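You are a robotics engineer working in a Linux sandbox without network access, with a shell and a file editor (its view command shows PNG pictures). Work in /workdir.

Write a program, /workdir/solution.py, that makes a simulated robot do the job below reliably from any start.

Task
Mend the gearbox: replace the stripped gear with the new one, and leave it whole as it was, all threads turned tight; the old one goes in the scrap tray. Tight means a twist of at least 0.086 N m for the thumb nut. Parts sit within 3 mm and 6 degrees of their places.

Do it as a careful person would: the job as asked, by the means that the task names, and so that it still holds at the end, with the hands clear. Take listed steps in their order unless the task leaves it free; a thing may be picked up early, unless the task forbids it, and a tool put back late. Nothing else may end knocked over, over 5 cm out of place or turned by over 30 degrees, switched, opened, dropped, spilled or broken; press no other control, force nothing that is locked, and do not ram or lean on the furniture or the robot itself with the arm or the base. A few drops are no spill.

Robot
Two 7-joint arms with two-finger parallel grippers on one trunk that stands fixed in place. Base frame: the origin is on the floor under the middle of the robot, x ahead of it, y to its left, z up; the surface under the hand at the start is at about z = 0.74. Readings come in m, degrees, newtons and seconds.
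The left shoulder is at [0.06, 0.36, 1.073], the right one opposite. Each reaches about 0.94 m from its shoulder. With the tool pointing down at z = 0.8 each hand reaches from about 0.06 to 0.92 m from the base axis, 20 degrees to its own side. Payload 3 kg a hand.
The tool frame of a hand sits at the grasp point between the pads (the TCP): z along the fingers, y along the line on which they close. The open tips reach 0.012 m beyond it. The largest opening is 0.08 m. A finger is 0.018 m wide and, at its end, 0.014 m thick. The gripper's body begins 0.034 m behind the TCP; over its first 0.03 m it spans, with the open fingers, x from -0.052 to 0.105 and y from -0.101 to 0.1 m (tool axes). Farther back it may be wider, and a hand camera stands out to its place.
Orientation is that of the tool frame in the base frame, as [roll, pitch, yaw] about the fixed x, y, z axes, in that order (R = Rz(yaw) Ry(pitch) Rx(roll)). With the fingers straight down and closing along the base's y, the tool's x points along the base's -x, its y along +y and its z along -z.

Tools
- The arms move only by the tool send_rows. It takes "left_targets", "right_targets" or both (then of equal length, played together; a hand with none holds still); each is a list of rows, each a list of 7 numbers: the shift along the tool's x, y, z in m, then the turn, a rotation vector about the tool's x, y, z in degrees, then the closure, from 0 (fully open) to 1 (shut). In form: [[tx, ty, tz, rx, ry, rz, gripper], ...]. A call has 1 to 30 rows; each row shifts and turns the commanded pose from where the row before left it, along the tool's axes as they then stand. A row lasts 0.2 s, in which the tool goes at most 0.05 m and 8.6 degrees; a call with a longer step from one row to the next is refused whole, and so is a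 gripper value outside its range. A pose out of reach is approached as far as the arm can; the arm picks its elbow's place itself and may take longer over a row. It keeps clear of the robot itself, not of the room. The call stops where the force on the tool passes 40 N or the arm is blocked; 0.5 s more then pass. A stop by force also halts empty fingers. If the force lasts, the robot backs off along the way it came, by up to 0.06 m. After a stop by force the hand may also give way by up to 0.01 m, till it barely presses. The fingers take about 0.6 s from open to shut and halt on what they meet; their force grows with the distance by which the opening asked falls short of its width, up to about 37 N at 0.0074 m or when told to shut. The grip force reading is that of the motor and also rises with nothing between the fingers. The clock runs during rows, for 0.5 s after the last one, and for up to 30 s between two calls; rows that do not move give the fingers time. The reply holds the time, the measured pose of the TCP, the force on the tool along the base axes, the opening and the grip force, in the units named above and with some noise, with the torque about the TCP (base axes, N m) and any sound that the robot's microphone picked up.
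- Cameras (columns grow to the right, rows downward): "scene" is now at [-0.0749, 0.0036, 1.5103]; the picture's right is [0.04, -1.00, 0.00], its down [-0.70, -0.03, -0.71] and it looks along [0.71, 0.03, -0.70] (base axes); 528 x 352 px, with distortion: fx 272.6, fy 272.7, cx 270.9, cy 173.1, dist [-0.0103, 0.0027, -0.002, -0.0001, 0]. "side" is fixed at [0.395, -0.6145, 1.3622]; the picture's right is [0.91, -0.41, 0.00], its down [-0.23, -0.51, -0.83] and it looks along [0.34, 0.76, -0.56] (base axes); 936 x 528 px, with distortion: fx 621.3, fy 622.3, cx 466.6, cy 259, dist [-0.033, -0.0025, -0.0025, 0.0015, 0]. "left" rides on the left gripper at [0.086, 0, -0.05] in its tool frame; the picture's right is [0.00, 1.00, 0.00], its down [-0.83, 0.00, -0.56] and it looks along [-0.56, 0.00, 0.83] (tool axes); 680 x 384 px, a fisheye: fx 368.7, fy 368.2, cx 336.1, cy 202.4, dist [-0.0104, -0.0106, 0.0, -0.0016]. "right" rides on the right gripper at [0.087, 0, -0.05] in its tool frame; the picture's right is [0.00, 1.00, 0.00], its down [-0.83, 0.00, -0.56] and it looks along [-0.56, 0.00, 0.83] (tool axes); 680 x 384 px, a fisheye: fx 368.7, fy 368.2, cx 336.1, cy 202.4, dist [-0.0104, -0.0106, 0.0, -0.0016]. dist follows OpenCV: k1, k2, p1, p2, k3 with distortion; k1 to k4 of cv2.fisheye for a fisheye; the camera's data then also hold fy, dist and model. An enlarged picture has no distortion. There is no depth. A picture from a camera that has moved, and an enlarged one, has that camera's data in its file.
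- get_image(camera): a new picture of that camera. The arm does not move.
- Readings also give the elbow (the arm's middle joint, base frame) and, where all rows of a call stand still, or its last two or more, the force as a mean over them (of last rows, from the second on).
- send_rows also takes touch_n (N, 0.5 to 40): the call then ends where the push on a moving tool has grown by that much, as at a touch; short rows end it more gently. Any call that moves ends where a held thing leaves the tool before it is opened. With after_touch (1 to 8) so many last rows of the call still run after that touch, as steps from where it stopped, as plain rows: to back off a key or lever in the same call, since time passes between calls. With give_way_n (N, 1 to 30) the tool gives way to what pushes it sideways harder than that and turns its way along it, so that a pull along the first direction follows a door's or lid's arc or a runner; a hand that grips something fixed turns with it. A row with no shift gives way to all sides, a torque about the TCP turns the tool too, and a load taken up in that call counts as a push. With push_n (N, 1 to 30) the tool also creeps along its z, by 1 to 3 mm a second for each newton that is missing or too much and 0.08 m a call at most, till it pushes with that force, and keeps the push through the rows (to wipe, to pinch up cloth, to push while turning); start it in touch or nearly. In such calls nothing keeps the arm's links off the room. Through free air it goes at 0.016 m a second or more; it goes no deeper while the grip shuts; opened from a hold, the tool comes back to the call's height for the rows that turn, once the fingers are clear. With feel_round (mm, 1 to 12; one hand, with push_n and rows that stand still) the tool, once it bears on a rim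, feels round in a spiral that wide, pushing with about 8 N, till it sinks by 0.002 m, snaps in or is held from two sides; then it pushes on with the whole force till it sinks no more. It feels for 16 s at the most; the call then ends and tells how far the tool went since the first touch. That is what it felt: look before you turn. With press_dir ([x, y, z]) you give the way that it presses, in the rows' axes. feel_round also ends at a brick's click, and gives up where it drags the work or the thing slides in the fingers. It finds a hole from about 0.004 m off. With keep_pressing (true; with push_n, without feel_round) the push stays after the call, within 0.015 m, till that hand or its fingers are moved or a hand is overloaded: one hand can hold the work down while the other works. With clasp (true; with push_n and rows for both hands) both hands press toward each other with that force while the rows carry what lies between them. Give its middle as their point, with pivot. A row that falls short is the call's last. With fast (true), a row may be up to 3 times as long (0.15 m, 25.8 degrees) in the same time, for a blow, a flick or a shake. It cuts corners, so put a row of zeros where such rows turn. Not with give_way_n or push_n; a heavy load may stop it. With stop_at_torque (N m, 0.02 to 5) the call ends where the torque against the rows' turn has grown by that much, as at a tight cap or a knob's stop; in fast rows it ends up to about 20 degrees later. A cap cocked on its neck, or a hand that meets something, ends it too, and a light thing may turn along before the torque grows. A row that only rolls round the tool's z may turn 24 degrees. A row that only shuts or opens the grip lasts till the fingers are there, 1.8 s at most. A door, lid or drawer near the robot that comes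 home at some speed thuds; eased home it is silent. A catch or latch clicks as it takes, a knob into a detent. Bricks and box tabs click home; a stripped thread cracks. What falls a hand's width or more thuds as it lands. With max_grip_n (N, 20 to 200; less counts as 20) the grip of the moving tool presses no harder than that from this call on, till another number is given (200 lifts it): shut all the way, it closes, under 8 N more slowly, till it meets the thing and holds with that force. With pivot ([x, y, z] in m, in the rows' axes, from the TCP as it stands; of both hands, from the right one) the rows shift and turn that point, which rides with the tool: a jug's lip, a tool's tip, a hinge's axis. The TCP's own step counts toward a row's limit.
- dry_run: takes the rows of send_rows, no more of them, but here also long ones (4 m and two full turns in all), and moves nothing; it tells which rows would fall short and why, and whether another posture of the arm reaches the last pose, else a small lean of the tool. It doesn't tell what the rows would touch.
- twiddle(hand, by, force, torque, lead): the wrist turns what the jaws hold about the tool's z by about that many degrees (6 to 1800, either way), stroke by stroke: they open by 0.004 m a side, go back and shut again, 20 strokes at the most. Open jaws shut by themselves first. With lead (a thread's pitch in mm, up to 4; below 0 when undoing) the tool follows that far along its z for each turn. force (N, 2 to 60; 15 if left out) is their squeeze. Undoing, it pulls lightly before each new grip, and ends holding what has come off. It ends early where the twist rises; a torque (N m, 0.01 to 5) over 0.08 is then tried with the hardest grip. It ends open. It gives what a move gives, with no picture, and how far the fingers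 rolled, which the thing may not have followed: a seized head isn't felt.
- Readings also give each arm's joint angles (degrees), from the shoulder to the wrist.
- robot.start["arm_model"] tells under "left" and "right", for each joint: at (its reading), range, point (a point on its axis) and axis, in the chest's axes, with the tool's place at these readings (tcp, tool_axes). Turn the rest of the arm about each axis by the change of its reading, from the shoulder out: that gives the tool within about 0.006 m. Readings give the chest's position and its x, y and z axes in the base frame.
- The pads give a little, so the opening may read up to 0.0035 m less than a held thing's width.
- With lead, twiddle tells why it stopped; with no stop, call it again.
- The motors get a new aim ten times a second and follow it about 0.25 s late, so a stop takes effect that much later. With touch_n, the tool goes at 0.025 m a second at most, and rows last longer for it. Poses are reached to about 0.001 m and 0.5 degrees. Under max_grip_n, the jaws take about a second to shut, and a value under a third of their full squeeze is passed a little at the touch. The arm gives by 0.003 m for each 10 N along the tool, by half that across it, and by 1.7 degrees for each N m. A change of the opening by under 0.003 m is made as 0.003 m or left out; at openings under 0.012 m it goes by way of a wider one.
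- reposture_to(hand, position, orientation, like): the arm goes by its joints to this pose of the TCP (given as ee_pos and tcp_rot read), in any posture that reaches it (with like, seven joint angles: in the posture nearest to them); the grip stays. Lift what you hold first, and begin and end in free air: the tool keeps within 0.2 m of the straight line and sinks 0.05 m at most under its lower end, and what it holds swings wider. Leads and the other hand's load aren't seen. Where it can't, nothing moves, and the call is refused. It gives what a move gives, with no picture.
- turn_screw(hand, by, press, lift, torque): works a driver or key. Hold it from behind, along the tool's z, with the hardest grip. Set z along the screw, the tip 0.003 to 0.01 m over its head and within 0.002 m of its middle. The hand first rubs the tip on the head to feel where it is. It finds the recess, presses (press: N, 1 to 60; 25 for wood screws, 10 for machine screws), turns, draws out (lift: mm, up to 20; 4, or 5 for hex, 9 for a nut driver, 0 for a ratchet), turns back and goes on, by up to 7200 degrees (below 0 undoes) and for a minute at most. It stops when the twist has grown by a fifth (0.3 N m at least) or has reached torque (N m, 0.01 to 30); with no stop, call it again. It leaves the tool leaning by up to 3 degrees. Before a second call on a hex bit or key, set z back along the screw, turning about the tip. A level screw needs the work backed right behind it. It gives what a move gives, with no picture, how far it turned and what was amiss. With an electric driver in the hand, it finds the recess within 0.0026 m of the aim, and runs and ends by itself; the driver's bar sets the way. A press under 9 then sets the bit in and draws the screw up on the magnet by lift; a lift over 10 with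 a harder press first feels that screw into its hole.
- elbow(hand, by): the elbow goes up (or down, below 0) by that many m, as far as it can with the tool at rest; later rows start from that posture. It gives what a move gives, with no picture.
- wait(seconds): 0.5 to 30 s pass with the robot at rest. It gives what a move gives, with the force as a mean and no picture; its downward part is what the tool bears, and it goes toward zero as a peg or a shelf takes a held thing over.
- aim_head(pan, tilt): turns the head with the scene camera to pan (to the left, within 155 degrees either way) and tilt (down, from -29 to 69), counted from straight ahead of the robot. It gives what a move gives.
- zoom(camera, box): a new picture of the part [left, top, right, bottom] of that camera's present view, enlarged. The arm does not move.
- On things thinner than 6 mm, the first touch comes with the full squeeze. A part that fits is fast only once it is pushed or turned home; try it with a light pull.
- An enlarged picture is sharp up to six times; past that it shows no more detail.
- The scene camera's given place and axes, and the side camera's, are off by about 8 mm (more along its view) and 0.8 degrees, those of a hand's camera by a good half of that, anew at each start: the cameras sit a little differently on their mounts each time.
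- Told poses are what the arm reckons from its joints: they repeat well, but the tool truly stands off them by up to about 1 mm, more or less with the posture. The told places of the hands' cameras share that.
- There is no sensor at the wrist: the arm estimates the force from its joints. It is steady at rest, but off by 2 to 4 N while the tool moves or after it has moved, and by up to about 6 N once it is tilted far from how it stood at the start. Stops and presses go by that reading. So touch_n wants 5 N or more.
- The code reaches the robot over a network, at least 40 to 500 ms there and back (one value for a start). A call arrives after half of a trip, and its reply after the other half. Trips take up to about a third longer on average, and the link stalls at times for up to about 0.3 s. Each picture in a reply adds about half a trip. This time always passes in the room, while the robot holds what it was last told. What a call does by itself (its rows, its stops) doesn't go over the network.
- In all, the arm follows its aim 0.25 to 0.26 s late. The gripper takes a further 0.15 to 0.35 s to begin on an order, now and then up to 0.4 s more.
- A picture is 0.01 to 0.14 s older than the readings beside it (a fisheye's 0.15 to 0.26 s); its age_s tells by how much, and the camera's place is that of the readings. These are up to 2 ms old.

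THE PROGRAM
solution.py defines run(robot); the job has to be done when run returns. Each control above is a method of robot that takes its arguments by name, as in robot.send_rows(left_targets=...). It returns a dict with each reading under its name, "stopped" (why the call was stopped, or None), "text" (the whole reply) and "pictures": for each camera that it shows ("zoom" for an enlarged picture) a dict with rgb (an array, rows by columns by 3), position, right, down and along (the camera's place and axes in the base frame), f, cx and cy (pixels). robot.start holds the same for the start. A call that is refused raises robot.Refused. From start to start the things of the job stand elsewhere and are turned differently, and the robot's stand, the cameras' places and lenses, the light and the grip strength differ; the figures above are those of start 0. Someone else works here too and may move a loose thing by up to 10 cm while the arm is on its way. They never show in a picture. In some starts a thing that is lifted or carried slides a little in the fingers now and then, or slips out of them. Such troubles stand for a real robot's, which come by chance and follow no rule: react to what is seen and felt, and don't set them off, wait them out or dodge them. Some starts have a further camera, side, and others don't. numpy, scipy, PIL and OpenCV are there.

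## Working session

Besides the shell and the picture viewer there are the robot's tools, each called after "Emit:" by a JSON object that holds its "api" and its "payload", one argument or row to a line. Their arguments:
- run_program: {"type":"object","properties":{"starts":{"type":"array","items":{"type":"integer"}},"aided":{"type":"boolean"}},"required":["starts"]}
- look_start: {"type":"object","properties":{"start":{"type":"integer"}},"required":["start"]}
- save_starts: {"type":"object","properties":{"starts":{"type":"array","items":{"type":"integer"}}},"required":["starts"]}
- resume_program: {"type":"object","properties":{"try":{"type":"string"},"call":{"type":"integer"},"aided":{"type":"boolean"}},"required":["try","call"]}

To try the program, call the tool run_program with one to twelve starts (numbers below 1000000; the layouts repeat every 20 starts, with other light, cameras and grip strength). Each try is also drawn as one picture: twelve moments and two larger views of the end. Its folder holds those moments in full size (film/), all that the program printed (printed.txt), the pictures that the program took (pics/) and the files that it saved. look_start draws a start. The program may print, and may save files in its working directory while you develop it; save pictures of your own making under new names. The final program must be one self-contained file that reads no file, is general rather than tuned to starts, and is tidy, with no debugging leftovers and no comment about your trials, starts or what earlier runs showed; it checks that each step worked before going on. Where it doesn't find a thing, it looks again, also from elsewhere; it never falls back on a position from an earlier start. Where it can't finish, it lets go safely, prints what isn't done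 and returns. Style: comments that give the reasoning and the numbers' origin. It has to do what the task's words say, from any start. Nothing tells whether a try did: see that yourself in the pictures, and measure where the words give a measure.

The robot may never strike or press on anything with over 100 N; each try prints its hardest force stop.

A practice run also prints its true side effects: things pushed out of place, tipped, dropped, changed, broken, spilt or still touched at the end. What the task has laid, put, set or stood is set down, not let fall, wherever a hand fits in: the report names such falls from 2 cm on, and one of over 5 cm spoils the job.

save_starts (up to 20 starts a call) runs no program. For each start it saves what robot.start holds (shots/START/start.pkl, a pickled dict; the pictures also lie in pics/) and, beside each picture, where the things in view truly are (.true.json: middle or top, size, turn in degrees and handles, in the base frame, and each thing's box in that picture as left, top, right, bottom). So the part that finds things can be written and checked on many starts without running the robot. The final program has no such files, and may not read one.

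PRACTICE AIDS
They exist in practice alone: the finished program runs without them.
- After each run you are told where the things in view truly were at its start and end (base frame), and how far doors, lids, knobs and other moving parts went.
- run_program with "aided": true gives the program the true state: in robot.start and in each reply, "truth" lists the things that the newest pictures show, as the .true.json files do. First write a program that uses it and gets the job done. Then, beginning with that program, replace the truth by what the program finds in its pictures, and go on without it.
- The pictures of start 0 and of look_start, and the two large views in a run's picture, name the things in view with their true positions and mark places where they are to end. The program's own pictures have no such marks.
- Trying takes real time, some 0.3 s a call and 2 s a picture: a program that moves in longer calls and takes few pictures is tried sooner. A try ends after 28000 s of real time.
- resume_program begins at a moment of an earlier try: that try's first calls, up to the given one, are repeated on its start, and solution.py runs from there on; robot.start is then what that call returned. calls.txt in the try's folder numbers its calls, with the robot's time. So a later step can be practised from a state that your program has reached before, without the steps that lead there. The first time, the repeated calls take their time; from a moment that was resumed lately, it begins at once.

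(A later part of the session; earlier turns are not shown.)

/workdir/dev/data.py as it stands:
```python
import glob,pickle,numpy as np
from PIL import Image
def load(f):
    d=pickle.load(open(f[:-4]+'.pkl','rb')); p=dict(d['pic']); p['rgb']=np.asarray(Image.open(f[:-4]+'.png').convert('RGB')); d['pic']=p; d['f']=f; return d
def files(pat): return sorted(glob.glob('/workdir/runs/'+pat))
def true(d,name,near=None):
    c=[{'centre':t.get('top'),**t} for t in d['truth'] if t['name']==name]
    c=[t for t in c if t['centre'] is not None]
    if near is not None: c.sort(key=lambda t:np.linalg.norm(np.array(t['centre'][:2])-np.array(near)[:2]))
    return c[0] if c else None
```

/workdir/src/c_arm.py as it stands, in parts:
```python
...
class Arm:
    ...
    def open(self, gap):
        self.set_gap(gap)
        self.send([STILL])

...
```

```bash
cd /workdir && cat src/d_job.py
```

```text
# The job


class Job:
    def __init__(self, robot):
        self.robot = robot
        readings = dict(robot.start)
        self.arms = [Arm(robot, readings, name) for name in ("right", "left")]
        self.arm = None                 # the one at work; the other waits aside
        self.grip = None                # how it holds its part
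        self.table = TABLE_Z
        self.head_error = np.zeros(3)
        self.box = None                 # pose of the gearbox
        self.tray = None
        self.survey = None              # the table as it was at first
        self.nuts = [Part("thumb nut", NUT), Part("thumb nut", NUT)]
        self.cover = Part("cover", COVER)
        self.spacer = Part("spacer", SPACER)
        self.output = Part("output gear", OUTPUT)
        self.old = Part("stripped gear", OLD)
        self.new = Part("new gear", NEW)
        self.parts = [*self.nuts, self.cover, self.spacer, self.output, self.old, self.new]

    # Getting about

    def rise(self):
        arm = self.arm
        if arm.aim[2] < self.table + TRAVEL - 0.003:
            arm.move([*arm.aim[:2], self.table + TRAVEL])

    def travel(self, xy, z, yaw, lean=0.0):
        """Go up, across over everything, and down."""
        self.rise()
        heights = [z] if z >= self.table + TRAVEL else [self.table + TRAVEL, z]
        self.arm.move(*([*xy[:2], height] for height in heights), yaw=yaw, lean=lean)

    def retire(self):
        """Take the arm at work aside, out of the other's way and of the head camera's view."""
        if self.arm:
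            self.rise()
            self.arm.move([0.35, -0.45 * self.arm.side, 1.05], yaw=0, lean=0)
            self.arm = None

    def switch(self, arm):
        if arm is not self.arm:
            self.retire()
            self.arm = arm

    def use(self, place, goal=None):
        """Choose the arm for a place: one that also reaches the goal, by preference the one at work."""
        def cost(arm):
            beyond = 0 if goal is None else max(0, arm.stretch(goal) - REACH)
            return (100 * max(0, arm.stretch(place) - REACH) + (beyond > 0) + beyond
                    + 0.1 * (arm is not self.arm) + 0.01 * arm.stretch(place))
        self.switch(min(self.arms, key=cost))

    def work_yaw(self, heading):
        """The yaw in mid-range at which the fingers close across a thing with this heading."""
        return nearest(heading, self.arm.middle_yaw(self.box.middle), 180)

    def from_box(self, place):
        """The distance from the line between the studs."""
        along, across = ((place - self.box.middle) @ self.box.axes).T[:2]
        return np.hypot(np.maximum(np.abs(along) - STUD_SPAN, 0), across).T

    # Looking

    def head_views(self):
        """The table ahead, then to either side."""
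        self.retire()
        for pan in (0, 25, -25):
            self.arms[0].call("aim_head", pan=pan, tilt=48)
            # The middle half of the picture spans the metre of table that the arms reach.
            reply = self.arms[0].call("zoom", camera="scene", box=[128, 85, 400, 267])
            yield View(reply["pictures"]["zoom"], self.head_error)

    def look(self, target, half, height=LOOK):
        """Two views of the target from opposite sides, so that the camera's errors cancel."""
        arm = self.arm
        xy = arm.shoulder + (target[:2] - arm.shoulder) * min(1, REACH / arm.stretch(target))
        if self.box:
            xy[0] = min(xy[0], self.box.middle[0] + 0.09)   # the leaflet stands behind the gearbox
        first, second = sorted(arm.middle_yaw(xy) + np.array([-90, 90]),
                               key=lambda yaw: abs(yaw - arm.aim_angles()[0]))
        self.travel(xy, target[2] + height, first)
        arm.must([STILL])   # a picture may be 0.26 s old
        views = [arm.view(target, half)]
        arm.must(arm.roll(second) + [STILL])
        return views + [arm.view(target, half)]

    def overview(self, xy):
        """Maps of the table round a place, from high above it."""
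        self.use(xy)
        return [Survey(view, self.table + 0.008)
                for view in self.look(np.array([*xy[:2], self.table]), 0.2, 0.28)]

    def fit_upright(self, views, kind, xy, floor, taken):
        """Fit each view by itself; half of their difference is the error of the camera's place."""
        poses = [fit([view], kind, xy, [floor], taken) for view in views]
        if not all(poses):
            return None
        arm, (a, b) = self.arm, poses
        error = views[0].hand_axes.T @ (b.middle - a.middle) / 2
        if arm.camera_error is None and np.linalg.norm(error) < 0.016:
            arm.camera_error = error
        elif np.linalg.norm(error) > 0.003:
            return None     # the part stands at another height
        return Pose((a.middle + b.middle) / 2, (a.heading + nearest(b.heading, a.heading, 180)) / 2,
                    0, min(a.score, b.score))

    def inspect(self, part, xy, floor, again=True):
        """Look closely for the part near xy, at about that height. Return whether it is there."""
        kind = part.kind
        views = self.look(np.array([*xy[:2], floor + kind.height]), SPAN + kind.radius + 0.005)
        taken = [other.pose.middle for other in self.parts if other.pose and other is not part
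                 and (other.kind is kind or other.kind.toothed and kind.toothed)]
        pose = self.fit_upright(views, kind, xy, floor, taken)
        if not pose and self.box:
            # It may lie any way up: on the table, in the tray, or anywhere on the gearbox.
            floors = np.arange(0.062, STUD_TOP + 0.003, 0.004) if floor > self.table + 0.04 else [0, 0.005]
            pose = fit(views, kind, xy, self.table + np.array(floors), taken, tumbled=True)
        if not pose:
            return False
        part.pose, part.fallen = pose, False
        if again and (distance(pose.middle, xy) > 0.015 or abs(part.foot - floor) > 0.015):
            return self.inspect(part, pose.middle, part.foot, again=False)
        return True

    def places_for(self, part):
        """Places (xy, floor height) at which to look for a part, the likeliest first."""
        last = (part.pose or self.box).middle

        def likely(surveys):
            others = [other.pose.middle for other in self.parts
                      if other.pose and other is not part and other.kind is part.kind]
            found = [(distance(xy, last) - 0.3 * clear, index, xy) for survey in surveys
                     for index, (xy, clear) in enumerate(survey.candidates(part.kind))
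                     if min(arm.stretch(xy) for arm in self.arms) < REACH + 0.03
                     and self.from_box(xy) > 0.035 and xy[0] < self.box.middle[0] + 0.16
                     and all(distance(xy, other) > 0.02 for other in others)]
            return [(xy, self.table) for *_, xy in sorted(found, key=lambda item: item[0])[:4]]

        on_box = [(self.box.middle + side * 0.03 * self.box.axes[:, 0], self.table + 0.085)
                  for side in (-1, 1)]
        if part.pose:
            if not part.fallen:
                yield last, part.foot
            elif self.from_box(last) > 0.04:
                yield last, self.table
            if self.from_box(last) < 0.07:
                yield from sorted(on_box, key=lambda place: distance(place[0], last))
            yield from likely(self.overview(last))
        else:
            yield from likely([self.survey])
        yield from likely(self.overview(self.box.middle + [0.09, 0, 0]))    # hidden from the head
        for view in self.head_views():
            yield from likely([Survey(view, self.table + 0.008)])
        yield from on_box

    def locate(self, part, goal=None):
        """Find the part's pose, with the arm that is to carry it to the goal."""
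        tried = []
        for xy, floor in self.places_for(part):
            if any(distance(xy, place) < 0.02 and abs(floor - height) < 0.02 for place, height in tried):
                continue
            tried.append((xy, floor))
            self.use(xy, goal)
            if self.inspect(part, xy, floor):
                if self.arm.stretch(part.pose.middle) > REACH:
                    self.use(part.pose.middle, goal)
                return
        raise Setback(f"the {part.name} is nowhere to be seen")

    def find_gearbox(self):
        """Find the nuts, and on them measure the errors of all three cameras."""
        for view in self.head_views():
            seen = Survey(view, self.table + NUT.seat + 0.009).nuts_on_cover()
            if seen and self.inspect_nuts(seen):
                break
        else:
            raise Stuck("no gearbox is to be seen")
        a, b = (nut.pose.middle for nut in self.nuts)
        self.box = Pose((a + b) / 2, bearing(b - a))
        self.head_error[:2] = (self.box.middle - np.mean(seen, 0))[:2]
        view.eye += self.head_error
        self.survey = Survey(view, self.table + 0.008)
        self.tray = self.survey.tray()
        # The fingertips have to work 2.5 mm over the cover, so its height is felt.
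        self.travel(self.box.middle, self.table + TRAVEL, self.work_yaw(self.box.heading))
        higher = self.feel_top(self.cover, self.box.middle, 0.02)
        self.table += higher
        for arm in self.arms:
            if arm.camera_error is not None:
                arm.camera_error[0] -= higher * 0.087 / (LOOK + 0.05)   # the parallax of that height
        for part in self.parts:
            xy = (part.pose or self.box).middle[:2]
            part.pose = part.seat = Pose(np.array([*xy, self.table + part.kind.seat + part.kind.height / 2]),
                                         self.box.heading)
        self.new.pose = None

    def inspect_nuts(self, seen):
        """The farther arm looks at one nut, then the nearer arm at both."""
        far, near = sorted(self.arms, key=lambda arm: -arm.stretch(np.mean(seen, 0)))
        pairs = sorted(zip(self.nuts, seen), key=lambda pair: far.stretch(pair[1]))
        for arm, (nut, xy) in ((far, pairs[0]), (near, pairs[0]), (near, pairs[1])):
            self.switch(arm)
            if not self.inspect(nut, xy, self.table + NUT.seat) and arm is near:
                return False
        return abs(distance(*(nut.pose.middle for nut in self.nuts)) - 2 * STUD_SPAN) < 0.004

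    def find_tray(self):
        """See the tray from where the hand is, which is about over its last known place."""
        view = self.arm.view(np.array([*self.tray[:2], self.table]), 0.2)
        self.tray = Survey(view, self.table + 0.015).tray()
        if self.tray is None:
            raise Setback("the scrap tray is not where it was")

    # Taking and leaving

    def blocks(self, part):
        """What stands round a part: (middle, heading, half sizes, top) each."""
        box, table = self.box, self.table
        blocks = [(box.middle, box.heading, [0.075, 0.04], table + 0.006),          # base plate
                  (box.middle, box.heading, [0.062, 0.028], table + COVER.seat)]    # housing
        blocks += [(other.seat.middle, 0, [0.003, 0.003], table + other.kind.entry)
                   for other in (*self.nuts, self.output, self.old)]                # studs, shafts
        blocks += [(other.pose.middle, other.pose.heading,
                    [0.062, 0.028] if other.kind is COVER else [other.kind.radius] * 2,
                    other.foot + other.kind.height)
                   for other in self.parts if other.pose and other is not part]
        if self.tray is not None and distance(self.tray, part.pose.middle) > 0.05:
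            blocks.append((self.tray, 0, [0.06, 0.06], table + 0.022))
        return blocks

    def grips(self, part):
        """Ways to take the part as it lies, each with a cost for its drawbacks."""
        kind, pose, arm = part.kind, part.pose, self.arm
        middle = arm.middle_yaw(pose.middle)
        square = [nearest(pose.heading + turn, middle) for turn in (0, 180)]
        yaws = square if kind is COVER else [*square, *np.arange(middle - 135, middle + 136, 10)]
        for yaw in (yaw for yaw in yaws if abs(yaw - middle) < 139):
            if pose.upright:
                # By the hub, with the hand upright unless the gearbox or the leaflet is in the way.
                place = np.array([*pose.middle[:2], part.foot + kind.grip])
                for lean in (0, 10, 15, 20):
                    yield (Grip(pose, place, yaw, lean, kind.width),
                           (0.008 + 0.0002 * lean) * (lean > 0) + 0.00002 * abs(yaw - middle - 15 * arm.side))
                continue
            # Tipped: across the widest drum and square to the axis, so that leaning the hand
            # turns the axis up. A grip askew only serves to get the part into the open.
            low, high, radius, _ = kind.drums[0]
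            centre = pose.middle + (low + high - kind.height) / 2 * pose.axes[:, 2]
            askew = abs(math.sin(math.radians(yaw - pose.heading)) * math.sin(math.radians(pose.tilt)))
            for lean in (0, LEANS[0] / 2, LEANS[0]):
                place = np.array([*centre[:2], max(centre[2], part.foot + hand_depth(lean) + 0.002)])
                grip = Grip(pose, place, yaw, lean, 2 * radius)
                yield grip, 0.0001 * grip.best_release()[1] + 0.03 * askew

    def choose_grip(self, part):
        """The grip that keeps the hand clear of everything and has not failed before."""
        blocks = self.blocks(part)
        # The leaflet's foot is behind both the gearbox and the part, and it leans back by half
        # of its height.
        back = max(part.pose.middle[0] + 0.045, self.box.middle[0] + 0.1)

        def cost(option):
            grip, total = option
            axes = tool_axes(grip.yaw, grip.lean)
            points = grip.place + hand_outline(grip.width + 0.016) @ axes.T
            for middle, heading, half, top in blocks:
                aside = (np.abs((points - middle) @ turned(heading))[:, :2] - half).max(1)
                total += 30 * max(0, 0.007 - np.maximum(aside, points[:, 2] - top).min())
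            total += max(0, np.max(points[:, 0] - back - 0.5 * (points[:, 2] - self.table)) + 0.01)
            total += 10 * max(0, self.arm.stretch(grip.place - 0.21 * axes[:, 2]) - REACH - 0.01)  # wrist
            return total + 0.2 * sum(distance(grip.place, failed.place) < 0.01
                                     and abs(nearest(grip.yaw - failed.yaw, 0, 180)) < 25
                                     for failed in part.failed_grips)

        return min(self.grips(part), key=cost)[0]

    def pick(self, part):
        """Take the part, which has just been located, and lift it."""
        arm, kind = self.arm, part.kind
        if part.on_axis:
            self.grip = Grip(part.pose, np.array([*part.pose.middle[:2], part.foot + kind.grip]),
                             self.work_yaw(self.box.heading), 0, kind.width)
        else:
            self.grip = self.choose_grip(part)
        grip = self.grip
        if part.on_axis and kind is NUT:
            self.unscrew(part)
        else:
            part.failed_grips.append(grip)
            arm.set_gap(grip.width + (0.021 if part.pose.upright else 0.016))
            top = 2 * part.pose.middle[2] - part.foot + 0.005 * (not part.pose.upright)
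            self.travel(grip.place, top + hand_depth(grip.lean) + 0.005, grip.yaw, grip.lean)
            if arm.lower(grip.place[2]) and arm.pos[2] > top + TIP - 0.003:
                raise Setback(f"the fingers do not get round the {part.name}")
            slack = 0.002 if part.pose.upright else 0.7 * grip.width
            arm.take(part, grip.width - slack, grip.width + 0.003)
            part.failed_grips.pop()
        self.rise()

    def set_down(self, xy, floor, yaw):
        """Stand the held part down by touch, as upright as the hand can turn it."""
        arm, grip, part = self.arm, self.grip, self.arm.held
        lean, tilt = grip.best_release()
        offset = tool_axes(yaw, lean) @ grip.offset
        z = floor + max(rest_height(part.kind, tilt) - offset[2], hand_depth(lean))
        self.travel(xy, z + 0.02, yaw, lean)    # the part may have slid down in the fingers
        arm.lower(z - 0.008, expected=z)
        middle = [*(arm.pos + offset)[:2], floor + part.kind.height / 2]
        part.pose = Pose(np.array(middle), grip.pose.heading + yaw - grip.yaw)
        arm.open(arm.opening + 0.016)
        self.rise()

    def free_spot(self, part, room):
        """A place on the bare table in front, near the gearbox and if possible for both arms."""
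        places = self.survey.places
        clear = ndimage.distance_transform_edt(self.survey.bare) * Survey.CELL
        for other in self.parts:
            if other.pose and other is not part:
                clear = np.minimum(clear, distance(places, other.pose.middle) - other.kind.radius)
        if self.tray is not None:
            clear = np.minimum(clear, distance(places, self.tray) - 0.07)
        # The gripper's body, 0.1 to either side, must stay off the housing.
        usable = ((self.from_box(places) > 0.15) & (places[..., 0] < self.box.middle[0] - 0.05)
                  & (places[..., 0] > 0.33) & (self.arm.stretch(places) < REACH - 0.015))
        farther = np.max([arm.stretch(places) for arm in self.arms], 0)
        cost = (distance(places, self.box.middle) + 20 * np.maximum(room - clear, 0)
                + 3 * np.maximum(farther - REACH + 0.015, 0))
        return places[usable][cost[usable].argmin()]

    def park(self):
        """Leave the held part on the table."""
        arm, grip, part = self.arm, self.grip, self.arm.held
        if grip.pose.upright:
            xy = self.free_spot(part, part.kind.radius + 0.04)
            self.set_down(xy, self.table, self.work_yaw(self.box.heading))
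        else:
            # The leaning hand needs room, now and for the next turn. That one is easiest with
            # the part's top pointing away from the shoulder.
            xy = self.free_spot(part, 0.13)
            away = bearing(xy[:2] - arm.shoulder)
            self.set_down(xy, self.table, away + 180 * arm.side * (grip.best_release()[0] > grip.lean))

    def feel_top(self, part, xy, margin):
        """Press on a part in its place. Return how much higher it is than it should be."""
        arm, top = self.arm, self.table + part.kind.seat + part.kind.height + TIP
        arm.move([*xy[:2], top + margin])
        arm.open(0.0095)    # astride the shafts and studs, yet on the narrowest hub
        arm.lower(top - margin, expected=top)
        height = arm.pos[2] - top
        self.rise()
        return height

    # Nuts

    def stroke(self, sense, force):
        """Let go of the nut, roll back, grip, and turn it down (1) or up (-1) along its thread."""
        arm, rows = self.arm, STROKE // 24
        start = arm.middle_yaw(arm.aim) + sense * STROKE / 2
        arm.set_gap(0.028)
        arm.must([STILL, *arm.roll(start), [*STILL, 1]]
                 + [[0, 0, sense * PITCH * 24 / 360, 0, 0, sense * 24]] * rows, max_grip_n=force)
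        if abs(arm.opening - NUT.width) > 0.003:
            raise Setback("the fingers missed the thumb nut")

    def unscrew(self, nut):
        """Turn the nut until it follows a light pull, and hold it."""
        arm, z = self.arm, self.table + NUT.seat + NUT.grip
        arm.set_gap(0.032)
        self.travel(nut.pose.middle, z + 0.018, self.grip.yaw)
        if arm.lower(z):
            raise Setback("the fingers do not get round the thumb nut")
        needed = math.ceil(THREAD / PITCH * 360 / STROKE)
        for count in range(1, needed + 8):
            # A light grip centres itself best, but the first stroke has to break the nut loose.
            self.stroke(-1, 20 if 1 < count < needed else GRIP_N)
            if count >= needed:
                if not arm.send(arm.path([arm.aim + [0, 0, 0.006]], 0.003), touch_n=9):
                    arm.held, arm.held_width = nut, arm.opening
                    return
                arm.open(0.028)
                arm.move([*arm.aim[:2], z + THREAD])
        raise Setback("the thumb nut does not come off")

    def screw(self, nut):
        """Run the nut, which rests on the start of its thread, down and make it tight."""
        arm, z = self.arm, self.table + NUT.seat + NUT.grip
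        xy = arm.pos[:2]
        arm.must([[0, 0, 0, 0, 0, 20]] * 6, push_n=5)   # pressed on, so that the thread catches
        arm.open(0.028)
        arm.move([*xy, z + THREAD])
        for _ in range(int(THREAD / PITCH * 360 / STROKE)):
            self.stroke(1, 20)
        arm.open(0.028)
        arm.must(arm.roll(arm.middle_yaw(xy)))
        arm.move([*xy, z])
        # The last turn is left to twiddle, which measures the twist. It is tight once the torque
        # is reached again with hardly any further turn.
        for _ in range(8):
            reply = arm.call("twiddle", hand=arm.name, by=360, force=15, lead=PITCH * 1000, torque=TIGHT_NM)
            arm.resync()
            arm.set_gap(arm.opening)
            if "torque asked" in (reply["stopped"] or "") and abs(reply["fingers rolled"]) < 30:
                return
            arm.move([*xy, z])
        raise Setback("the thumb nut does not get tight")

    # The steps. Each returns whether it is done, and otherwise is called again.

    def take_off(self, part):
        first = part.pose is part.seat
        self.locate(part)
        if first and part.kind not in (NUT, COVER) and part.foot > self.table + 0.04:
            part.seat = part.pose
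        if part.foot < self.table + 0.02:
            return True     # it has fallen on the table, and may wait there
        self.pick(part)
        self.park()
        return True

    def scrap(self, part):
        if self.tray is None:
            self.tray = next((tray for view in self.head_views()
                              if (tray := Survey(view, self.table + 0.015).tray()) is not None), None)
        if self.tray is None:
            raise Setback("the scrap tray is nowhere to be seen")
        first = part.pose is part.seat
        self.locate(part, self.tray)
        if first and part.foot > self.table + 0.04:
            part.seat = self.new.seat = part.pose
        if distance(part.pose.middle, self.tray) < 0.07:
            self.find_tray()
            if distance(part.pose.middle, self.tray) < 0.04 and part.foot < self.table + 0.012:
                return True
        self.pick(part)
        for _ in range(3):
            if self.arm.stretch(self.tray) > REACH or self.grip.lean:
                break
            yaw = self.work_yaw(self.box.heading)
            self.travel(self.tray, self.table + TRAVEL, yaw)
            self.find_tray()
            if distance(self.tray, self.arm.pos) < 0.015:
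                self.set_down(self.tray, self.table + 0.004, yaw)
                return False    # the next call sees whether it is in
        self.park()
        return False

    def put_on(self, part):
        kind, seat = part.kind, part.seat
        self.locate(part, seat.middle)
        arm = self.arm
        if part.on_axis and kind is not NUT and abs(part.foot - self.table - kind.seat) < 0.004:
            self.travel(part.pose.middle, self.table + TRAVEL, self.work_yaw(seat.heading))
            if self.seated(part, part.pose.middle):
                return True
        self.pick(part)
        if self.grip.lean or not part.pose.upright or arm.stretch(seat.middle) > REACH + 0.01:
            self.park()     # to be taken afresh, or by the other arm
            return False
        home = self.table + kind.seat + kind.grip + THREAD * (kind is NUT)
        entry = self.table + kind.entry + kind.grip
        self.travel(seat.middle, entry + 0.012, self.work_yaw(self.box.heading))
        arm.lower(home - 0.004, expected=home)
        if arm.pos[2] > home + 0.002:
            arm.send([STILL] * 3, push_n=8, feel_round=4)
        if arm.pos[2] > home + 0.002 and kind.toothed:  # rock the teeth into mesh
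            arm.send([[0, 0, 0, 0, 0, turn] for turn in [3] * 4 + [-3] * 4], push_n=8)
        if arm.pos[2] > entry - 0.0015:
            raise Setback(f"the {part.name} does not go on")
        part.pose = Pose(np.array([*arm.pos[:2], seat.middle[2]]), seat.heading)
        if kind is NUT:
            self.screw(part)
        else:
            arm.open(kind.width + 0.012)
        return self.seated(part, part.pose.middle)

    def seated(self, part, xy):
        """The task allows 3 mm; the touch is good to about 1."""
        return abs(self.feel_top(part, xy, 0.012)) < 0.002

    def free_hand(self):
        """After a setback: park what is held, or let go and rise."""
        if self.arm and self.arm.held:
            self.rise()
            self.park()
        elif self.arm and self.arm.aim[2] < self.table + TRAVEL - 0.003:
            self.arm.open(self.arm.opening + 0.008)
            self.rise()

    def persist(self, step, part):
        for _ in range(ROUNDS):
            try:
                self.free_hand()
                if step(part):
                    return
            except Setback as why:
                print(f"Setback: {why}.")
                self.arms[0].call("wait", seconds=2)    # for whatever has fallen to come to rest
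        raise Stuck(f"gave up on the {part.name}")

    def mend(self):
        steps = [(self.take_off, "take off", part) for part in (*self.nuts, self.cover, self.spacer, self.output)]
        steps += [(self.scrap, "scrap", self.old)]
        steps += [(self.put_on, "put on", part)
                  for part in (self.new, self.output, self.spacer, self.cover, *self.nuts)]
        steps += [(self.scrap, "check on", self.old)]
        try:
            for arm in self.arms:
                self.arm = arm
                self.retire()
            self.find_gearbox()
            while steps:
                step, _, part = steps[0]
                self.persist(step, part)
                steps.pop(0)
            print("The gearbox is mended.")
        except (Setback, Stuck, self.robot.Refused) as why:
            print(f"Stopped: {why}. Not done:", ", ".join(f"{verb} the {part.name}" for _, verb, part in steps))
        for _ in range(3):
            try:
                self.free_hand()
                self.retire()
                return
            except (Setback, self.robot.Refused) as why:
                print(f"Setback: {why}.")


def run(robot):
    Job(robot).mend()
```

```bash
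cd /workdir && cat dev/hook.py && cat dev/vis.py && grep -v "^  " runs/016_start5/log.txt | head -150
```

```text
# ---- development hook (not in the final program)
import pickle, time, traceback, os
from PIL import Image
class Spy:
    def __init__(s, robot):
        s.r=robot; s.start=robot.start; s.Refused=robot.Refused; s.log=open('log.txt','w'); s.n=0; s.truth=robot.start.get('truth',[]); s.pics=[]; s.t=0
    def note(s,*a): print(*a,file=s.log,flush=True)
    def __getattr__(s,name):
        f=getattr(s.r,name)
        def g(**k):
            try: o=f(**k)
            except s.Refused as e: s.note('REFUSED',name,e,k); raise
            s.n+=1; s.t=o.get('time_s',s.t)
            if 'truth' in o: s.truth=o['truth']
            if name=='zoom': s.pics.append((s.n,k['camera'],o['pictures']['zoom'])); s.pics=s.pics[-4:]; s.note('  #%d zoom'%s.n,k['camera'],k['box'])
            h=k.get('hand') or ('left' if 'left_targets' in k else 'right' if 'right_targets' in k else None)
            if h:
                extra=[l for l in o['text'].split('\n') if not l.startswith(('left_','right_','time_s','chest','head pan','stopped in row','right joints','left joints','stops so far'))]
                s.note('  #%d'%s.n,name[:4],h[0],len(k.get(h+'_targets',[])),{a:b for a,b in k.items() if 'targets' not in a and a!='hand'} or '','t',o.get('time_s'),o.get(h+'_ee_pos'),o.get(h+'_tcp_rot'),'F',o.get(h+'_contact_force'),'op',o.get(h+'_opening'),'STOP '+o['stopped'] if o['stopped'] else '',' / '.join(extra))
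            return o
        return g
def _fmt(p): return p and '%s h%.0f t%.0f s%.2f'%((p.middle*1000).round(1).tolist(),p.heading,p.tilt,p.score)
_NAMES={'cover':'gearbox cover','spacer':'brass spacer'}
def _wrap(name):
    f=getattr(Job,name)
    def g(s,*a,**k):
        r=s.robot; part=next((x for x in a if isinstance(x,Part)),None)
        if name in('take_off','scrap','put_on'): r.note('STEP',name,part.name,'t',r.t,'call',r.n)
        t0=time.process_time()
        try: o=f(s,*a,**k)
        except Setback as e:
            if name in('take_off','scrap','put_on','free_hand'): r.note('EVENT setback in',name,e)
            raise
        if name=='inspect':
            T=[t for t in r.truth if t['name']==_NAMES.get(part.name,part.name) and 'centre' in t]; T.sort(key=lambda t:distance(t['centre'],part.pose.middle if o else a[1]))
            r.note('SEEN' if o else 'EVENT unseen',part.name,s.arm.name,'at',(a[1][:2]*1000).round(),round(a[2],3),_fmt(part.pose) if o else '','cpu %.1f'%(time.process_time()-t0),T and 'TRUE %s tilt %s'%(T[0]['centre'],T[0]['tilt']) or '')
        if name=='look':
            s.k=getattr(s,'k',0)+1; tag='k%03d'%s.k
            for i,v in enumerate(o): Image.fromarray(v.rgb.astype(np.uint8)).save('%s_%d.png'%(tag,i))
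            pickle.dump({'pics':[{q:w for q,w in p[2].items() if q!='rgb'} for p in r.pics[-2:]],'eyes':[v.eye for v in o],'axes':[v.hand_axes for v in o],'target':a[0],'half':a[1],'truth':r.truth,'table':s.table},open(tag+'.pkl','wb')); r.note('  LOOK',tag)
        if name=='choose_grip': r.note('GRIP',part.name,round(o.yaw),o.lean,(o.place*1000).round(1),o.best_release())
        if name=='feel_top': r.note('FELT',part.name,round(o*1000,1))
        if name=='find_gearbox': r.note('BOX',_fmt(s.box),'table',s.table,'head',s.head_error.round(3),'tray',s.tray,[x.camera_error.round(4) for x in s.arms])
        return o
    setattr(Job,name,g)
for _n in('take_off','scrap','put_on','free_hand','inspect','look','choose_grip','feel_top','find_gearbox'): _wrap(_n)
def experiment(job): job.mend()
def run(robot):
    spy=Spy(robot); job=Job(spy)
    try: experiment(job)
    except Exception as e:
        spy.note(traceback.format_exc()); print('CRASH',repr(e)[:200])
import sys,time,dataclasses; sys.path.insert(0,'dev')
from data import *
exec(open('src/a_head.py').read()+open('src/b_vision.py').read())
K={'thumb nut':NUT,'gearbox cover':COVER,'brass spacer':SPACER,'output gear':OUTPUT,'stripped gear':OLD,'new gear':NEW}
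def anyscore():
    for k in K.values(): object.__setattr__(k,'match',0)
def draw(v,k,p,size=440,label=''):
    im=(255*(v.rgb/255)**0.7).astype(np.uint8)
    if p is None: im=cv2.resize(im,(size,size)); cv2.putText(im,label+' none',(3,14),0,.5,(0,255,255)); return im
    e=part_edges(k,(v.eye-p.middle)@p.axes); c=v.project(p.middle); h=int(v.focal*(k.radius+0.016)/np.linalg.norm(v.eye-p.middle))
    s=size/(2*h); M=np.float32([[s,0,size/2-s*c[0]],[0,s,size/2-s*c[1]]]); im=cv2.warpAffine(im,M,(size,size))
    for i in range(len(e[0])):
        a=v.agreement(v.sharp,(e[0][i:i+1],e[1][i:i+1]),p.axes,p.middle[None])[0]
        q=M@[*v.project(p.middle+p.axes@e[0][i]),1]; cv2.circle(im,(int(q[0]),int(q[1])),1+(size>350),(0,255,0) if a>.5 else (255,255,0) if a>.1 else (255,0,255),-1)
    cv2.putText(im,'%s %.2f t%d h%d'%(label,p.score,p.tilt,p.heading),(3,14),0,.5,(0,255,255)); return im
def sheet(out,cols=4):
    out=out+[out[0]*0]*(-len(out)%cols); Image.fromarray(np.vstack([np.hstack(out[i:i+cols]) for i in range(0,len(out),cols)])).save('m.png')
SEEN thumb nut right at [591.   1.] 0.846 [591.3, 1.7, 852.0] h0 t0 s0.86 cpu 0.7 TRUE [0.592, 0.001, 0.852] tilt 0
SEEN thumb nut right at [610.   8.] 0.846 [591.3, 1.7, 852.0] h0 t0 s0.86 cpu 1.3 TRUE [0.592, 0.001, 0.852] tilt 0
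SEEN thumb nut left at [591.   1.] 0.846 [590.2, 0.8, 852.0] h0 t0 s0.87 cpu 0.7 TRUE [0.592, 0.001, 0.852] tilt 0
SEEN thumb nut left at [610.   8.] 0.846 [590.2, 0.8, 852.0] h0 t0 s0.87 cpu 1.4 TRUE [0.592, 0.001, 0.852] tilt 0
SEEN thumb nut left at [591. 107.] 0.846 [590.1, 106.6, 852.0] h0 t0 s0.87 cpu 0.7 TRUE [0.592, 0.107, 0.852] tilt 0
SEEN thumb nut left at [610. 118.] 0.846 [590.1, 106.6, 852.0] h0 t0 s0.87 cpu 1.4 TRUE [0.592, 0.107, 0.852] tilt 0
FELT cover -0.2
BOX [590.1, 53.7, 852.0] h-90 t0 s0.00 table 0.7398 head [-0.02 -0.01  0.  ] tray [ 0.62648388 -0.10492964  0.748     ] [array([ 0.0012, -0.0034, -0.    ]), array([ 0.0002,  0.0056, -0.    ])]
STEP take_off thumb nut t 54.2 call 40
SEEN thumb nut left at [590. 107.] 0.846 [590.3, 106.8, 851.8] h0 t0 s0.87 cpu 0.7 TRUE [0.592, 0.107, 0.852] tilt 0
STEP take_off thumb nut t 142.2 call 62
SEEN thumb nut left at [590.   1.] 0.846 [590.0, 0.9, 851.8] h0 t0 s0.88 cpu 0.7 TRUE [0.592, 0.001, 0.852] tilt 0
STEP take_off cover t 231.7 call 84
SEEN cover left at [590.  54.] 0.812 [590.1, 54.0, 828.8] h90 t0 s0.84 cpu 1.3 TRUE [0.592, 0.054, 0.829] tilt 0
STEP take_off spacer t 255.7 call 97
SEEN spacer left at [590.  33.] 0.832 [590.1, 32.5, 836.8] h0 t0 s0.90 cpu 0.8 TRUE [0.592, 0.033, 0.837] tilt 0
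SEEN spacer left at [590.  54.] 0.832 [590.1, 32.5, 836.8] h0 t0 s0.90 cpu 1.5 TRUE [0.592, 0.033, 0.837] tilt 0
STEP take_off output gear t 283.1 call 115
SEEN output gear left at [590.  33.] 0.815 [589.6, 32.7, 823.3] h0 t0 s0.75 cpu 0.7 TRUE [0.592, 0.033, 0.823] tilt 0
SEEN output gear left at [590.  54.] 0.815 [589.6, 32.7, 823.3] h0 t0 s0.75 cpu 1.5 TRUE [0.592, 0.033, 0.823] tilt 0
STEP scrap stripped gear t 311.2 call 133
SEEN stripped gear left at [590.  54.] 0.805 [590.4, 62.6, 818.8] h0 t0 s0.66 cpu 0.8 TRUE [0.592, 0.063, 0.819] tilt 0
STEP scrap stripped gear t 335.2 call 148
SEEN stripped gear left at [ 615. -111.] 0.744 [613.6, -110.0, 757.8] h0 t0 s0.65 cpu 0.8 TRUE [0.615, -0.11, 0.758] tilt 0
EVENT setback in scrap the scrap tray is not where it was
STEP scrap stripped gear t 345.2 call 155
SEEN stripped gear right at [ 614. -110.] 0.744 [615.1, -109.6, 757.8] h0 t0 s0.69 cpu 0.7 TRUE [0.615, -0.11, 0.758] tilt 0
STEP put_on new gear t 357.5 call 164
EVENT unseen new gear right at [ 230. -436.] 0.74  cpu 4.8 TRUE [0.666, 0.059, 0.754] tilt 0
SEEN new gear right at [665.  60.] 0.74 [665.9, 59.4, 753.8] h0 t0 s0.72 cpu 0.8 TRUE [0.666, 0.059, 0.754] tilt 0
GRIP new gear 0 15 [665.9  59.4 768.8] (15, 0)
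STEP put_on new gear t 400.0 call 187
SEEN new gear right at [377.  26.] 0.74 [376.4, 27.2, 753.8] h0 t0 s0.71 cpu 0.8 TRUE [0.377, 0.027, 0.754] tilt 0
GRIP new gear 111 0 [376.4  27.2 768.8] (0, 0)
FELT new gear 0.6
STEP put_on output gear t 433.7 call 205
SEEN output gear right at [ 487. -127.] 0.74 [485.9, -125.3, 748.3] h0 t0 s0.74 cpu 0.8 TRUE [0.487, -0.126, 0.748] tilt 0
GRIP output gear 89 0 [ 485.9 -125.3  761.8] (0, 0)
FELT output gear 0.5
STEP put_on spacer t 465.3 call 223
SEEN spacer right at [454. -65.] 0.74 [454.0, -63.7, 744.8] h0 t0 s0.88 cpu 0.7 TRUE [0.455, -0.064, 0.745] tilt 0
GRIP spacer 97 0 [454.  -63.7 753.8] (0, 0)
FELT spacer 0.6
STEP put_on cover t 495.8 call 241
SEEN cover right at [436. 172.] 0.74 [435.8, 172.6, 757.0] h90 t0 s0.97 cpu 2.4 TRUE [0.436, 0.172, 0.757] tilt 0
GRIP cover 90 0 [435.8 172.6 765.6] (0, 0)
FELT cover 0.6
STEP put_on thumb nut t 526.5 call 258
SEEN thumb nut right at [440.  54.] 0.74 [440.1, 55.3, 745.8] h0 t0 s0.87 cpu 0.8 TRUE [0.441, 0.055, 0.746] tilt 0
GRIP thumb nut 108 0 [440.1  55.3 754.3] (0, 0)
FELT thumb nut 0.6
STEP put_on thumb nut t 631.1 call 290
SEEN thumb nut right at [441.  -7.] 0.74 [439.1, -5.6, 745.8] h0 t0 s0.86 cpu 0.8 TRUE [0.44, -0.006, 0.746] tilt 0
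GRIP thumb nut 103 0 [439.1  -5.6 754.3] (0, 0)
FELT thumb nut 0.6
STEP scrap stripped gear t 747.6 call 322
SEEN stripped gear right at [ 615. -110.] 0.744 [615.1, -109.4, 757.8] h0 t0 s0.65 cpu 0.8 TRUE [0.615, -0.11, 0.758] tilt 0
EVENT setback in scrap the scrap tray is not where it was
STEP scrap stripped gear t 757.2 call 329
SEEN stripped gear right at [ 615. -109.] 0.744 [615.1, -109.4, 757.8] h0 t0 s0.65 cpu 0.8 TRUE [0.615, -0.11, 0.758] tilt 0
EVENT setback in scrap the scrap tray is not where it was
STEP scrap stripped gear t 771.8 call 339
SEEN stripped gear right at [ 615. -109.] 0.744 [615.0, -109.4, 757.8] h0 t0 s0.65 cpu 0.8 TRUE [0.615, -0.11, 0.758] tilt 0
EVENT setback in scrap the scrap tray is not where it was
STEP scrap stripped gear t 788.1 call 349
SEEN stripped gear right at [ 615. -109.] 0.744 [615.1, -109.2, 757.8] h0 t0 s0.68 cpu 0.7 TRUE [0.615, -0.11, 0.758] tilt 0
```

```bash
cd /workdir && ls runs/016_start5/ | head -20; ls runs/016_start5/pics | sed -n 1,400p | grep -E "^(14[0-9]|15[0-9]|16[0-9]|32[0-9]|33[0-9]|34[0-9]|35[0-9])" ; grep -n -E "#(14[0-9]|15[0-9]|16[0-3]) " runs/016_start5/log.txt | cut -c1-200
```

```text
calls.txt
film
film.png
k001.pkl
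k001_0.png
k001_1.png
k002.pkl
k002_0.png
k002_1.png
k003.pkl
k003_0.png
k003_1.png
k004.pkl
k004_0.png
k004_1.png
k005.pkl
k005_0.png
k005_1.png
k006.pkl
k006_0.png
150_zoom.json
150_zoom.png
152_zoom.json
152_zoom.png
155_zoom.json
155_zoom.png
157_zoom.json
157_zoom.png
169_zoom.json
169_zoom.png
339_zoom.json
339_zoom.png
341_zoom.json
341_zoom.png
175:  #140 send l 5 {'touch_n': 6} t 323.3 [0.5908, 0.062, 0.8345] [-179.9, 0.0, 90.0] F [0.0, 1.2, -0.8] op 0.0344  
176:  #141 send l 1 {'max_grip_n': 30} t 324.9 [0.5913, 0.0621, 0.8348] [180.0, 0.1, 90.1] F [3.3, 1.3, 0.4] op 0.0124  
177:  #142 send l 4  t 326.4 [0.5903, 0.062, 0.9098] [-179.9, 0.1, 90.1] F [-2.3, 0.3, -2.0] op 0.0124  
178:  #143 send l 7  t 328.4 [0.627, -0.1049, 0.91] [-179.9, 0.0, 90.1] F [0.4, 0.4, -0.2] op 0.0124  
179:  #144 zoom left [143, 0, 527, 384]
180:  #145 send l 6  t 330.6 [0.615, -0.1109, 0.7935] [180.0, 0.1, 90.0] F [0.1, 0.8, 0.0] op 0.0124  
181:  #146 send l 8 {'touch_n': 6} t 332.8 [0.615, -0.1106, 0.7735] [-179.9, 0.1, 90.0] F [0.5, 1.1, 0.1] op 0.0124 STOP stopped in row 8 (left hand): the force on the tool changed by as much as was a
182:  #147 send l 1  t 333.8 [0.615, -0.1106, 0.7734] [-179.9, 0.0, 90.0] F [0.7, 1.2, -0.2] op 0.0285  
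183:  #148 send l 4  t 335.2 [0.6139, -0.1104, 0.9084] [-179.9, 0.0, 90.0] F [1.0, -0.5, -0.7] op 0.0285  
185:  #149 send l 11  t 338.0 [0.6153, -0.1106, 0.9318] [180.0, 0.2, 4.7] F [0.6, 0.3, -0.9] op 0.0285  
186:  #150 send l 1  t 338.8 [0.6153, -0.1108, 0.9318] [179.9, 0.2, 4.9] F [0.6, 0.3, -0.9] op 0.0285  
187:  #151 zoom left [215, 7, 455, 247]
188:  #152 send l 9  t 341.5 [0.6157, -0.1105, 0.9318] [-180.0, 0.2, -175.0] F [-0.1, 0.4, -0.2] op 0.0285  
189:  #153 zoom left [216, 6, 456, 246]
192:  #154 zoom left [144, 0, 528, 384]
195:  #156 send l 16  t 349.8 [0.3512, 0.4495, 1.0504] [-179.9, -0.2, 179.9] F [0.6, 0.5, -0.6] op 0.0285  
196:  #158 zoom scene [128, 85, 400, 267]
197:  #159 send r 12  t 354.1 [0.6137, -0.1108, 0.9316] [-179.9, -0.1, 159.1] F [-1.2, 0.2, -0.6] op 0.08  
198:  #160 send r 1  t 354.9 [0.6137, -0.1108, 0.9317] [179.9, 0.0, 159.2] F [-1.4, 0.1, -0.4] op 0.08  
199:  #161 zoom right [216, 7, 456, 247]
200:  #162 send r 9  t 357.5 [0.6138, -0.111, 0.9314] [179.8, 0.0, -20.7] F [-0.1, 1.1, 1.0] op 0.08  
201:  #163 zoom right [213, 9, 453, 249]
```

```bash
cd /workdir && cat dev/gm.py; ls runs/016_start5/pics | wc -l; python - <<'E'
import json
for n in (150,152,155,157,339,341):
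    j=json.load(open(f'runs/016_start5/pics/{n}_zoom.json')); print(n,{k:(v if not isinstance(v,list) else [round(x,3) for x in v]) for k,v in j.items()})
E
python dev/gm.py 3 450 1 "runs/016_start5/pics/15[0257]_zoom.png" "runs/016_start5/pics/3[34]*_zoom.png"
```

```text
import sys,glob,numpy as np,cv2
from PIL import Image,ImageDraw
cols,w,gam=int(sys.argv[1]),int(sys.argv[2]),float(sys.argv[3])
fs=[f for a in sys.argv[4:] for f in sorted(glob.glob(a))]
ims=[]
for f in fs:
    a=np.asarray(Image.open(f).convert('RGB'))/255.; i=Image.fromarray((a**gam*255).astype(np.uint8)); i=i.resize((w,int(i.height*w/i.width)),Image.LANCZOS)
    ImageDraw.Draw(i).text((3,3),f.split('/')[-2][4:]+' '+f.split('/')[-1][:-4],fill=(0,255,0)); ims.append(i)
h=max(i.height for i in ims); W=Image.new('RGB',(w*cols,h*((len(ims)+cols-1)//cols)))
for k,i in enumerate(ims): W.paste(i,(w*(k%cols),h*(k//cols)))
W.save('/workdir/m.png')
150
150 {'position': [0.672, 0.075, 1.04], 'right': [0.259, -0.966, 0.003], 'down': [-0.798, -0.212, 0.565], 'along': [-0.545, -0.148, -0.826], 'f': 863.3, 'cx': 346.2, 'cy': 554.3, 'age_s': 0.163}
152 {'position': [0.506, 0.03, 1.041], 'right': [-0.263, 0.965, 0.004], 'down': [0.8, 0.215, 0.56], 'along': [0.54, 0.15, -0.828], 'f': 873.2, 'cx': 340.1, 'cy': 552.9, 'age_s': 0.174}
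155 {'position': [0.505, 0.012, 1.041], 'right': [-0.23, 0.973, 0.003], 'down': [0.807, 0.189, 0.559], 'along': [0.543, 0.131, -0.829], 'f': 874.2, 'cx': 340.1, 'cy': 550.0, 'age_s': 0.177}
157 {'position': [0.674, 0.052, 1.04], 'right': [0.228, -0.974, -0.003], 'down': [-0.802, -0.189, 0.566], 'along': [-0.552, -0.127, -0.824], 'f': 873.2, 'cx': 343.2, 'cy': 552.9, 'age_s': 0.165}
339 {'position': [0.354, -0.004, 0.961], 'right': [0.033, 1.0, 0.004], 'down': [0.827, -0.029, 0.562], 'along': [0.562, -0.015, -0.827], 'f': 1070.4, 'cx': 347.0, 'cy': 587.8, 'age_s': 0.205}
341 {'position': [0.527, -0.01, 0.961], 'right': [-0.036, -0.999, -0.003], 'down': [-0.824, 0.028, 0.566], 'along': [-0.565, 0.023, -0.825], 'f': 1057.7, 'cx': 340.1, 'cy': 588.4, 'age_s': 0.217}
```

View /workdir/m.png

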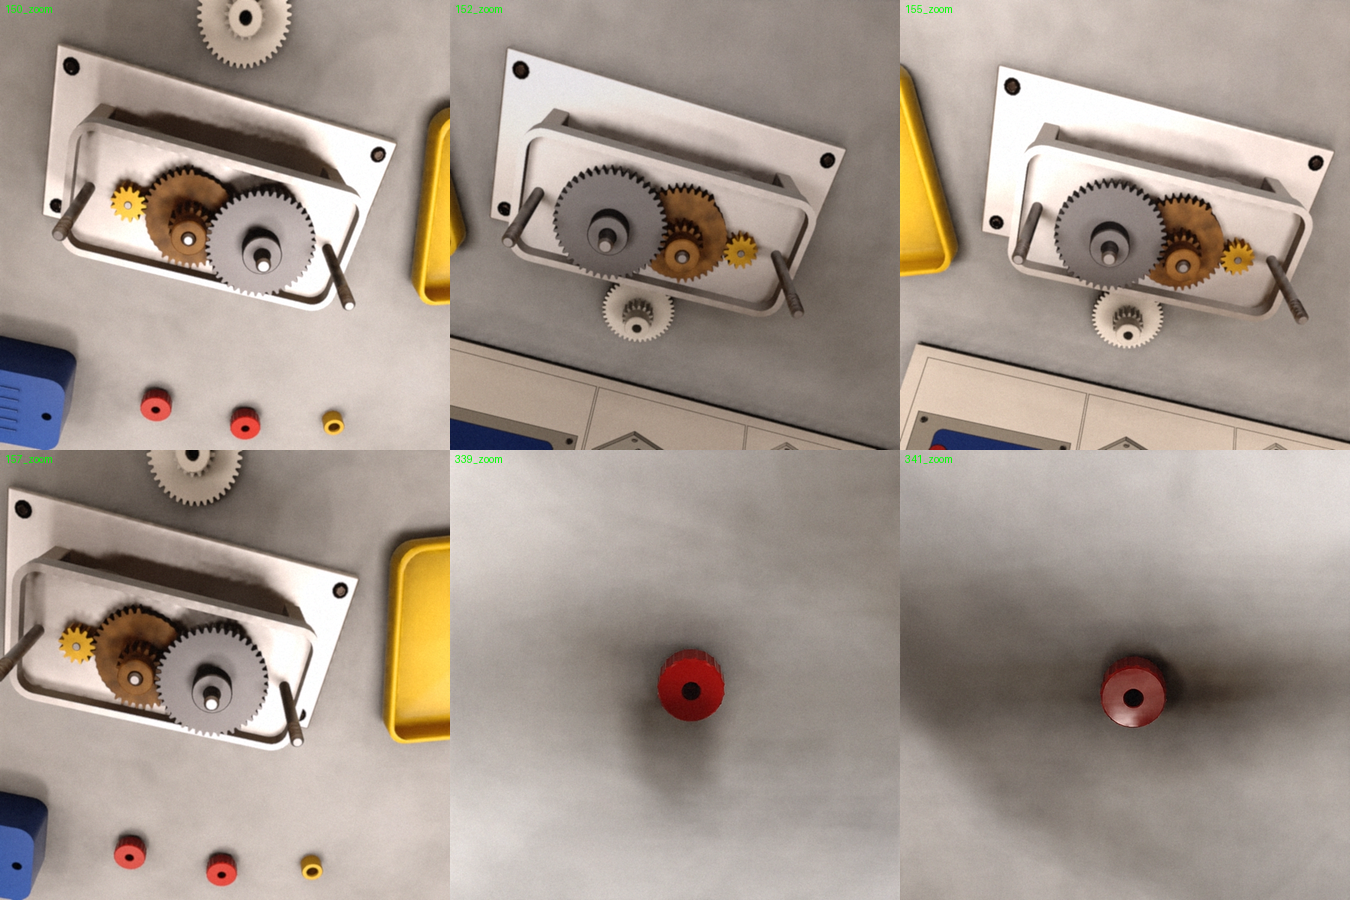

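```bash
cd /workdir && python - <<'E'
import json,glob
fs=[]
for f in sorted(glob.glob('runs/016_start5/pics/*_zoom.json')):
    j=json.load(open(f))
    if j['f']<700: print(f,j['f'],j['position'],j['cx'],j['cy'])
E
ls runs/016_start5/pics | tail -5
```

```text
runs/016_start5/pics/005_zoom.json 438.0 [-0.0781, 0.0001, 1.5051] 277.3 170.6
runs/016_start5/pics/115_zoom.json 515.2 [0.6723, 0.0748, 1.0549] 342.4 362.9
runs/016_start5/pics/117_zoom.json 515.2 [0.5047, 0.0312, 1.0543] 337.8 362.9
runs/016_start5/pics/178_zoom.json 515.2 [0.6253, -0.0196, 0.9585] 342.4 362.9
runs/016_start5/pics/189_zoom.json 515.2 [0.528, -0.1188, 0.9805] 340.1 362.9
runs/016_start5/pics/193_zoom.json 438.0 [-0.0781, 0.0001, 1.5051] 277.3 170.6
runs/016_start5/pics/200_zoom.json 510.9 [0.6943, -0.1414, 0.9817] 371.4 363.2
runs/016_start5/pics/208_zoom.json 515.2 [0.5948, 0.0708, 1.0707] 344.7 363.0
runs/016_start5/pics/211_zoom.json 515.2 [0.7646, 0.0367, 1.0704] 340.1 362.9
runs/016_start5/pics/286_zoom.json 515.2 [0.3509, 0.1569, 0.9841] 337.8 362.9
runs/016_start5/pics/288_zoom.json 515.2 [0.5207, 0.1864, 0.9839] 344.7 363.0
runs/016_start5/pics/377_zoom.json 513.5 [0.5343, -0.0787, 0.9817] 315.4 363.2
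runs/016_start5/pics/381_zoom.json 438.0 [-0.0781, 0.0001, 1.5051] 277.3 170.6
runs/016_start5/pics/388_zoom.json 510.9 [0.6953, -0.1404, 0.9819] 371.4 363.2
runs/016_start5/pics/392_zoom.json 438.0 [-0.0781, 0.0001, 1.5051] 277.3 170.6
runs/016_start5/pics/398_zoom.json 496.1 [0.6955, -0.1399, 0.9821] 410.1 363.6
runs/016_start5/pics/402_zoom.json 438.0 [-0.0781, 0.0001, 1.5051] 277.3 170.6
runs/016_start5/pics/404_zoom.json 438.0 [-0.0861, 0.0362, 1.5051] 277.3 170.6
runs/016_start5/pics/410_zoom.json 483.4 [0.6952, -0.1399, 0.9817] 438.9 363.7
407_zoom.png
409_zoom.json
409_zoom.png
410_zoom.json
410_zoom.png
```

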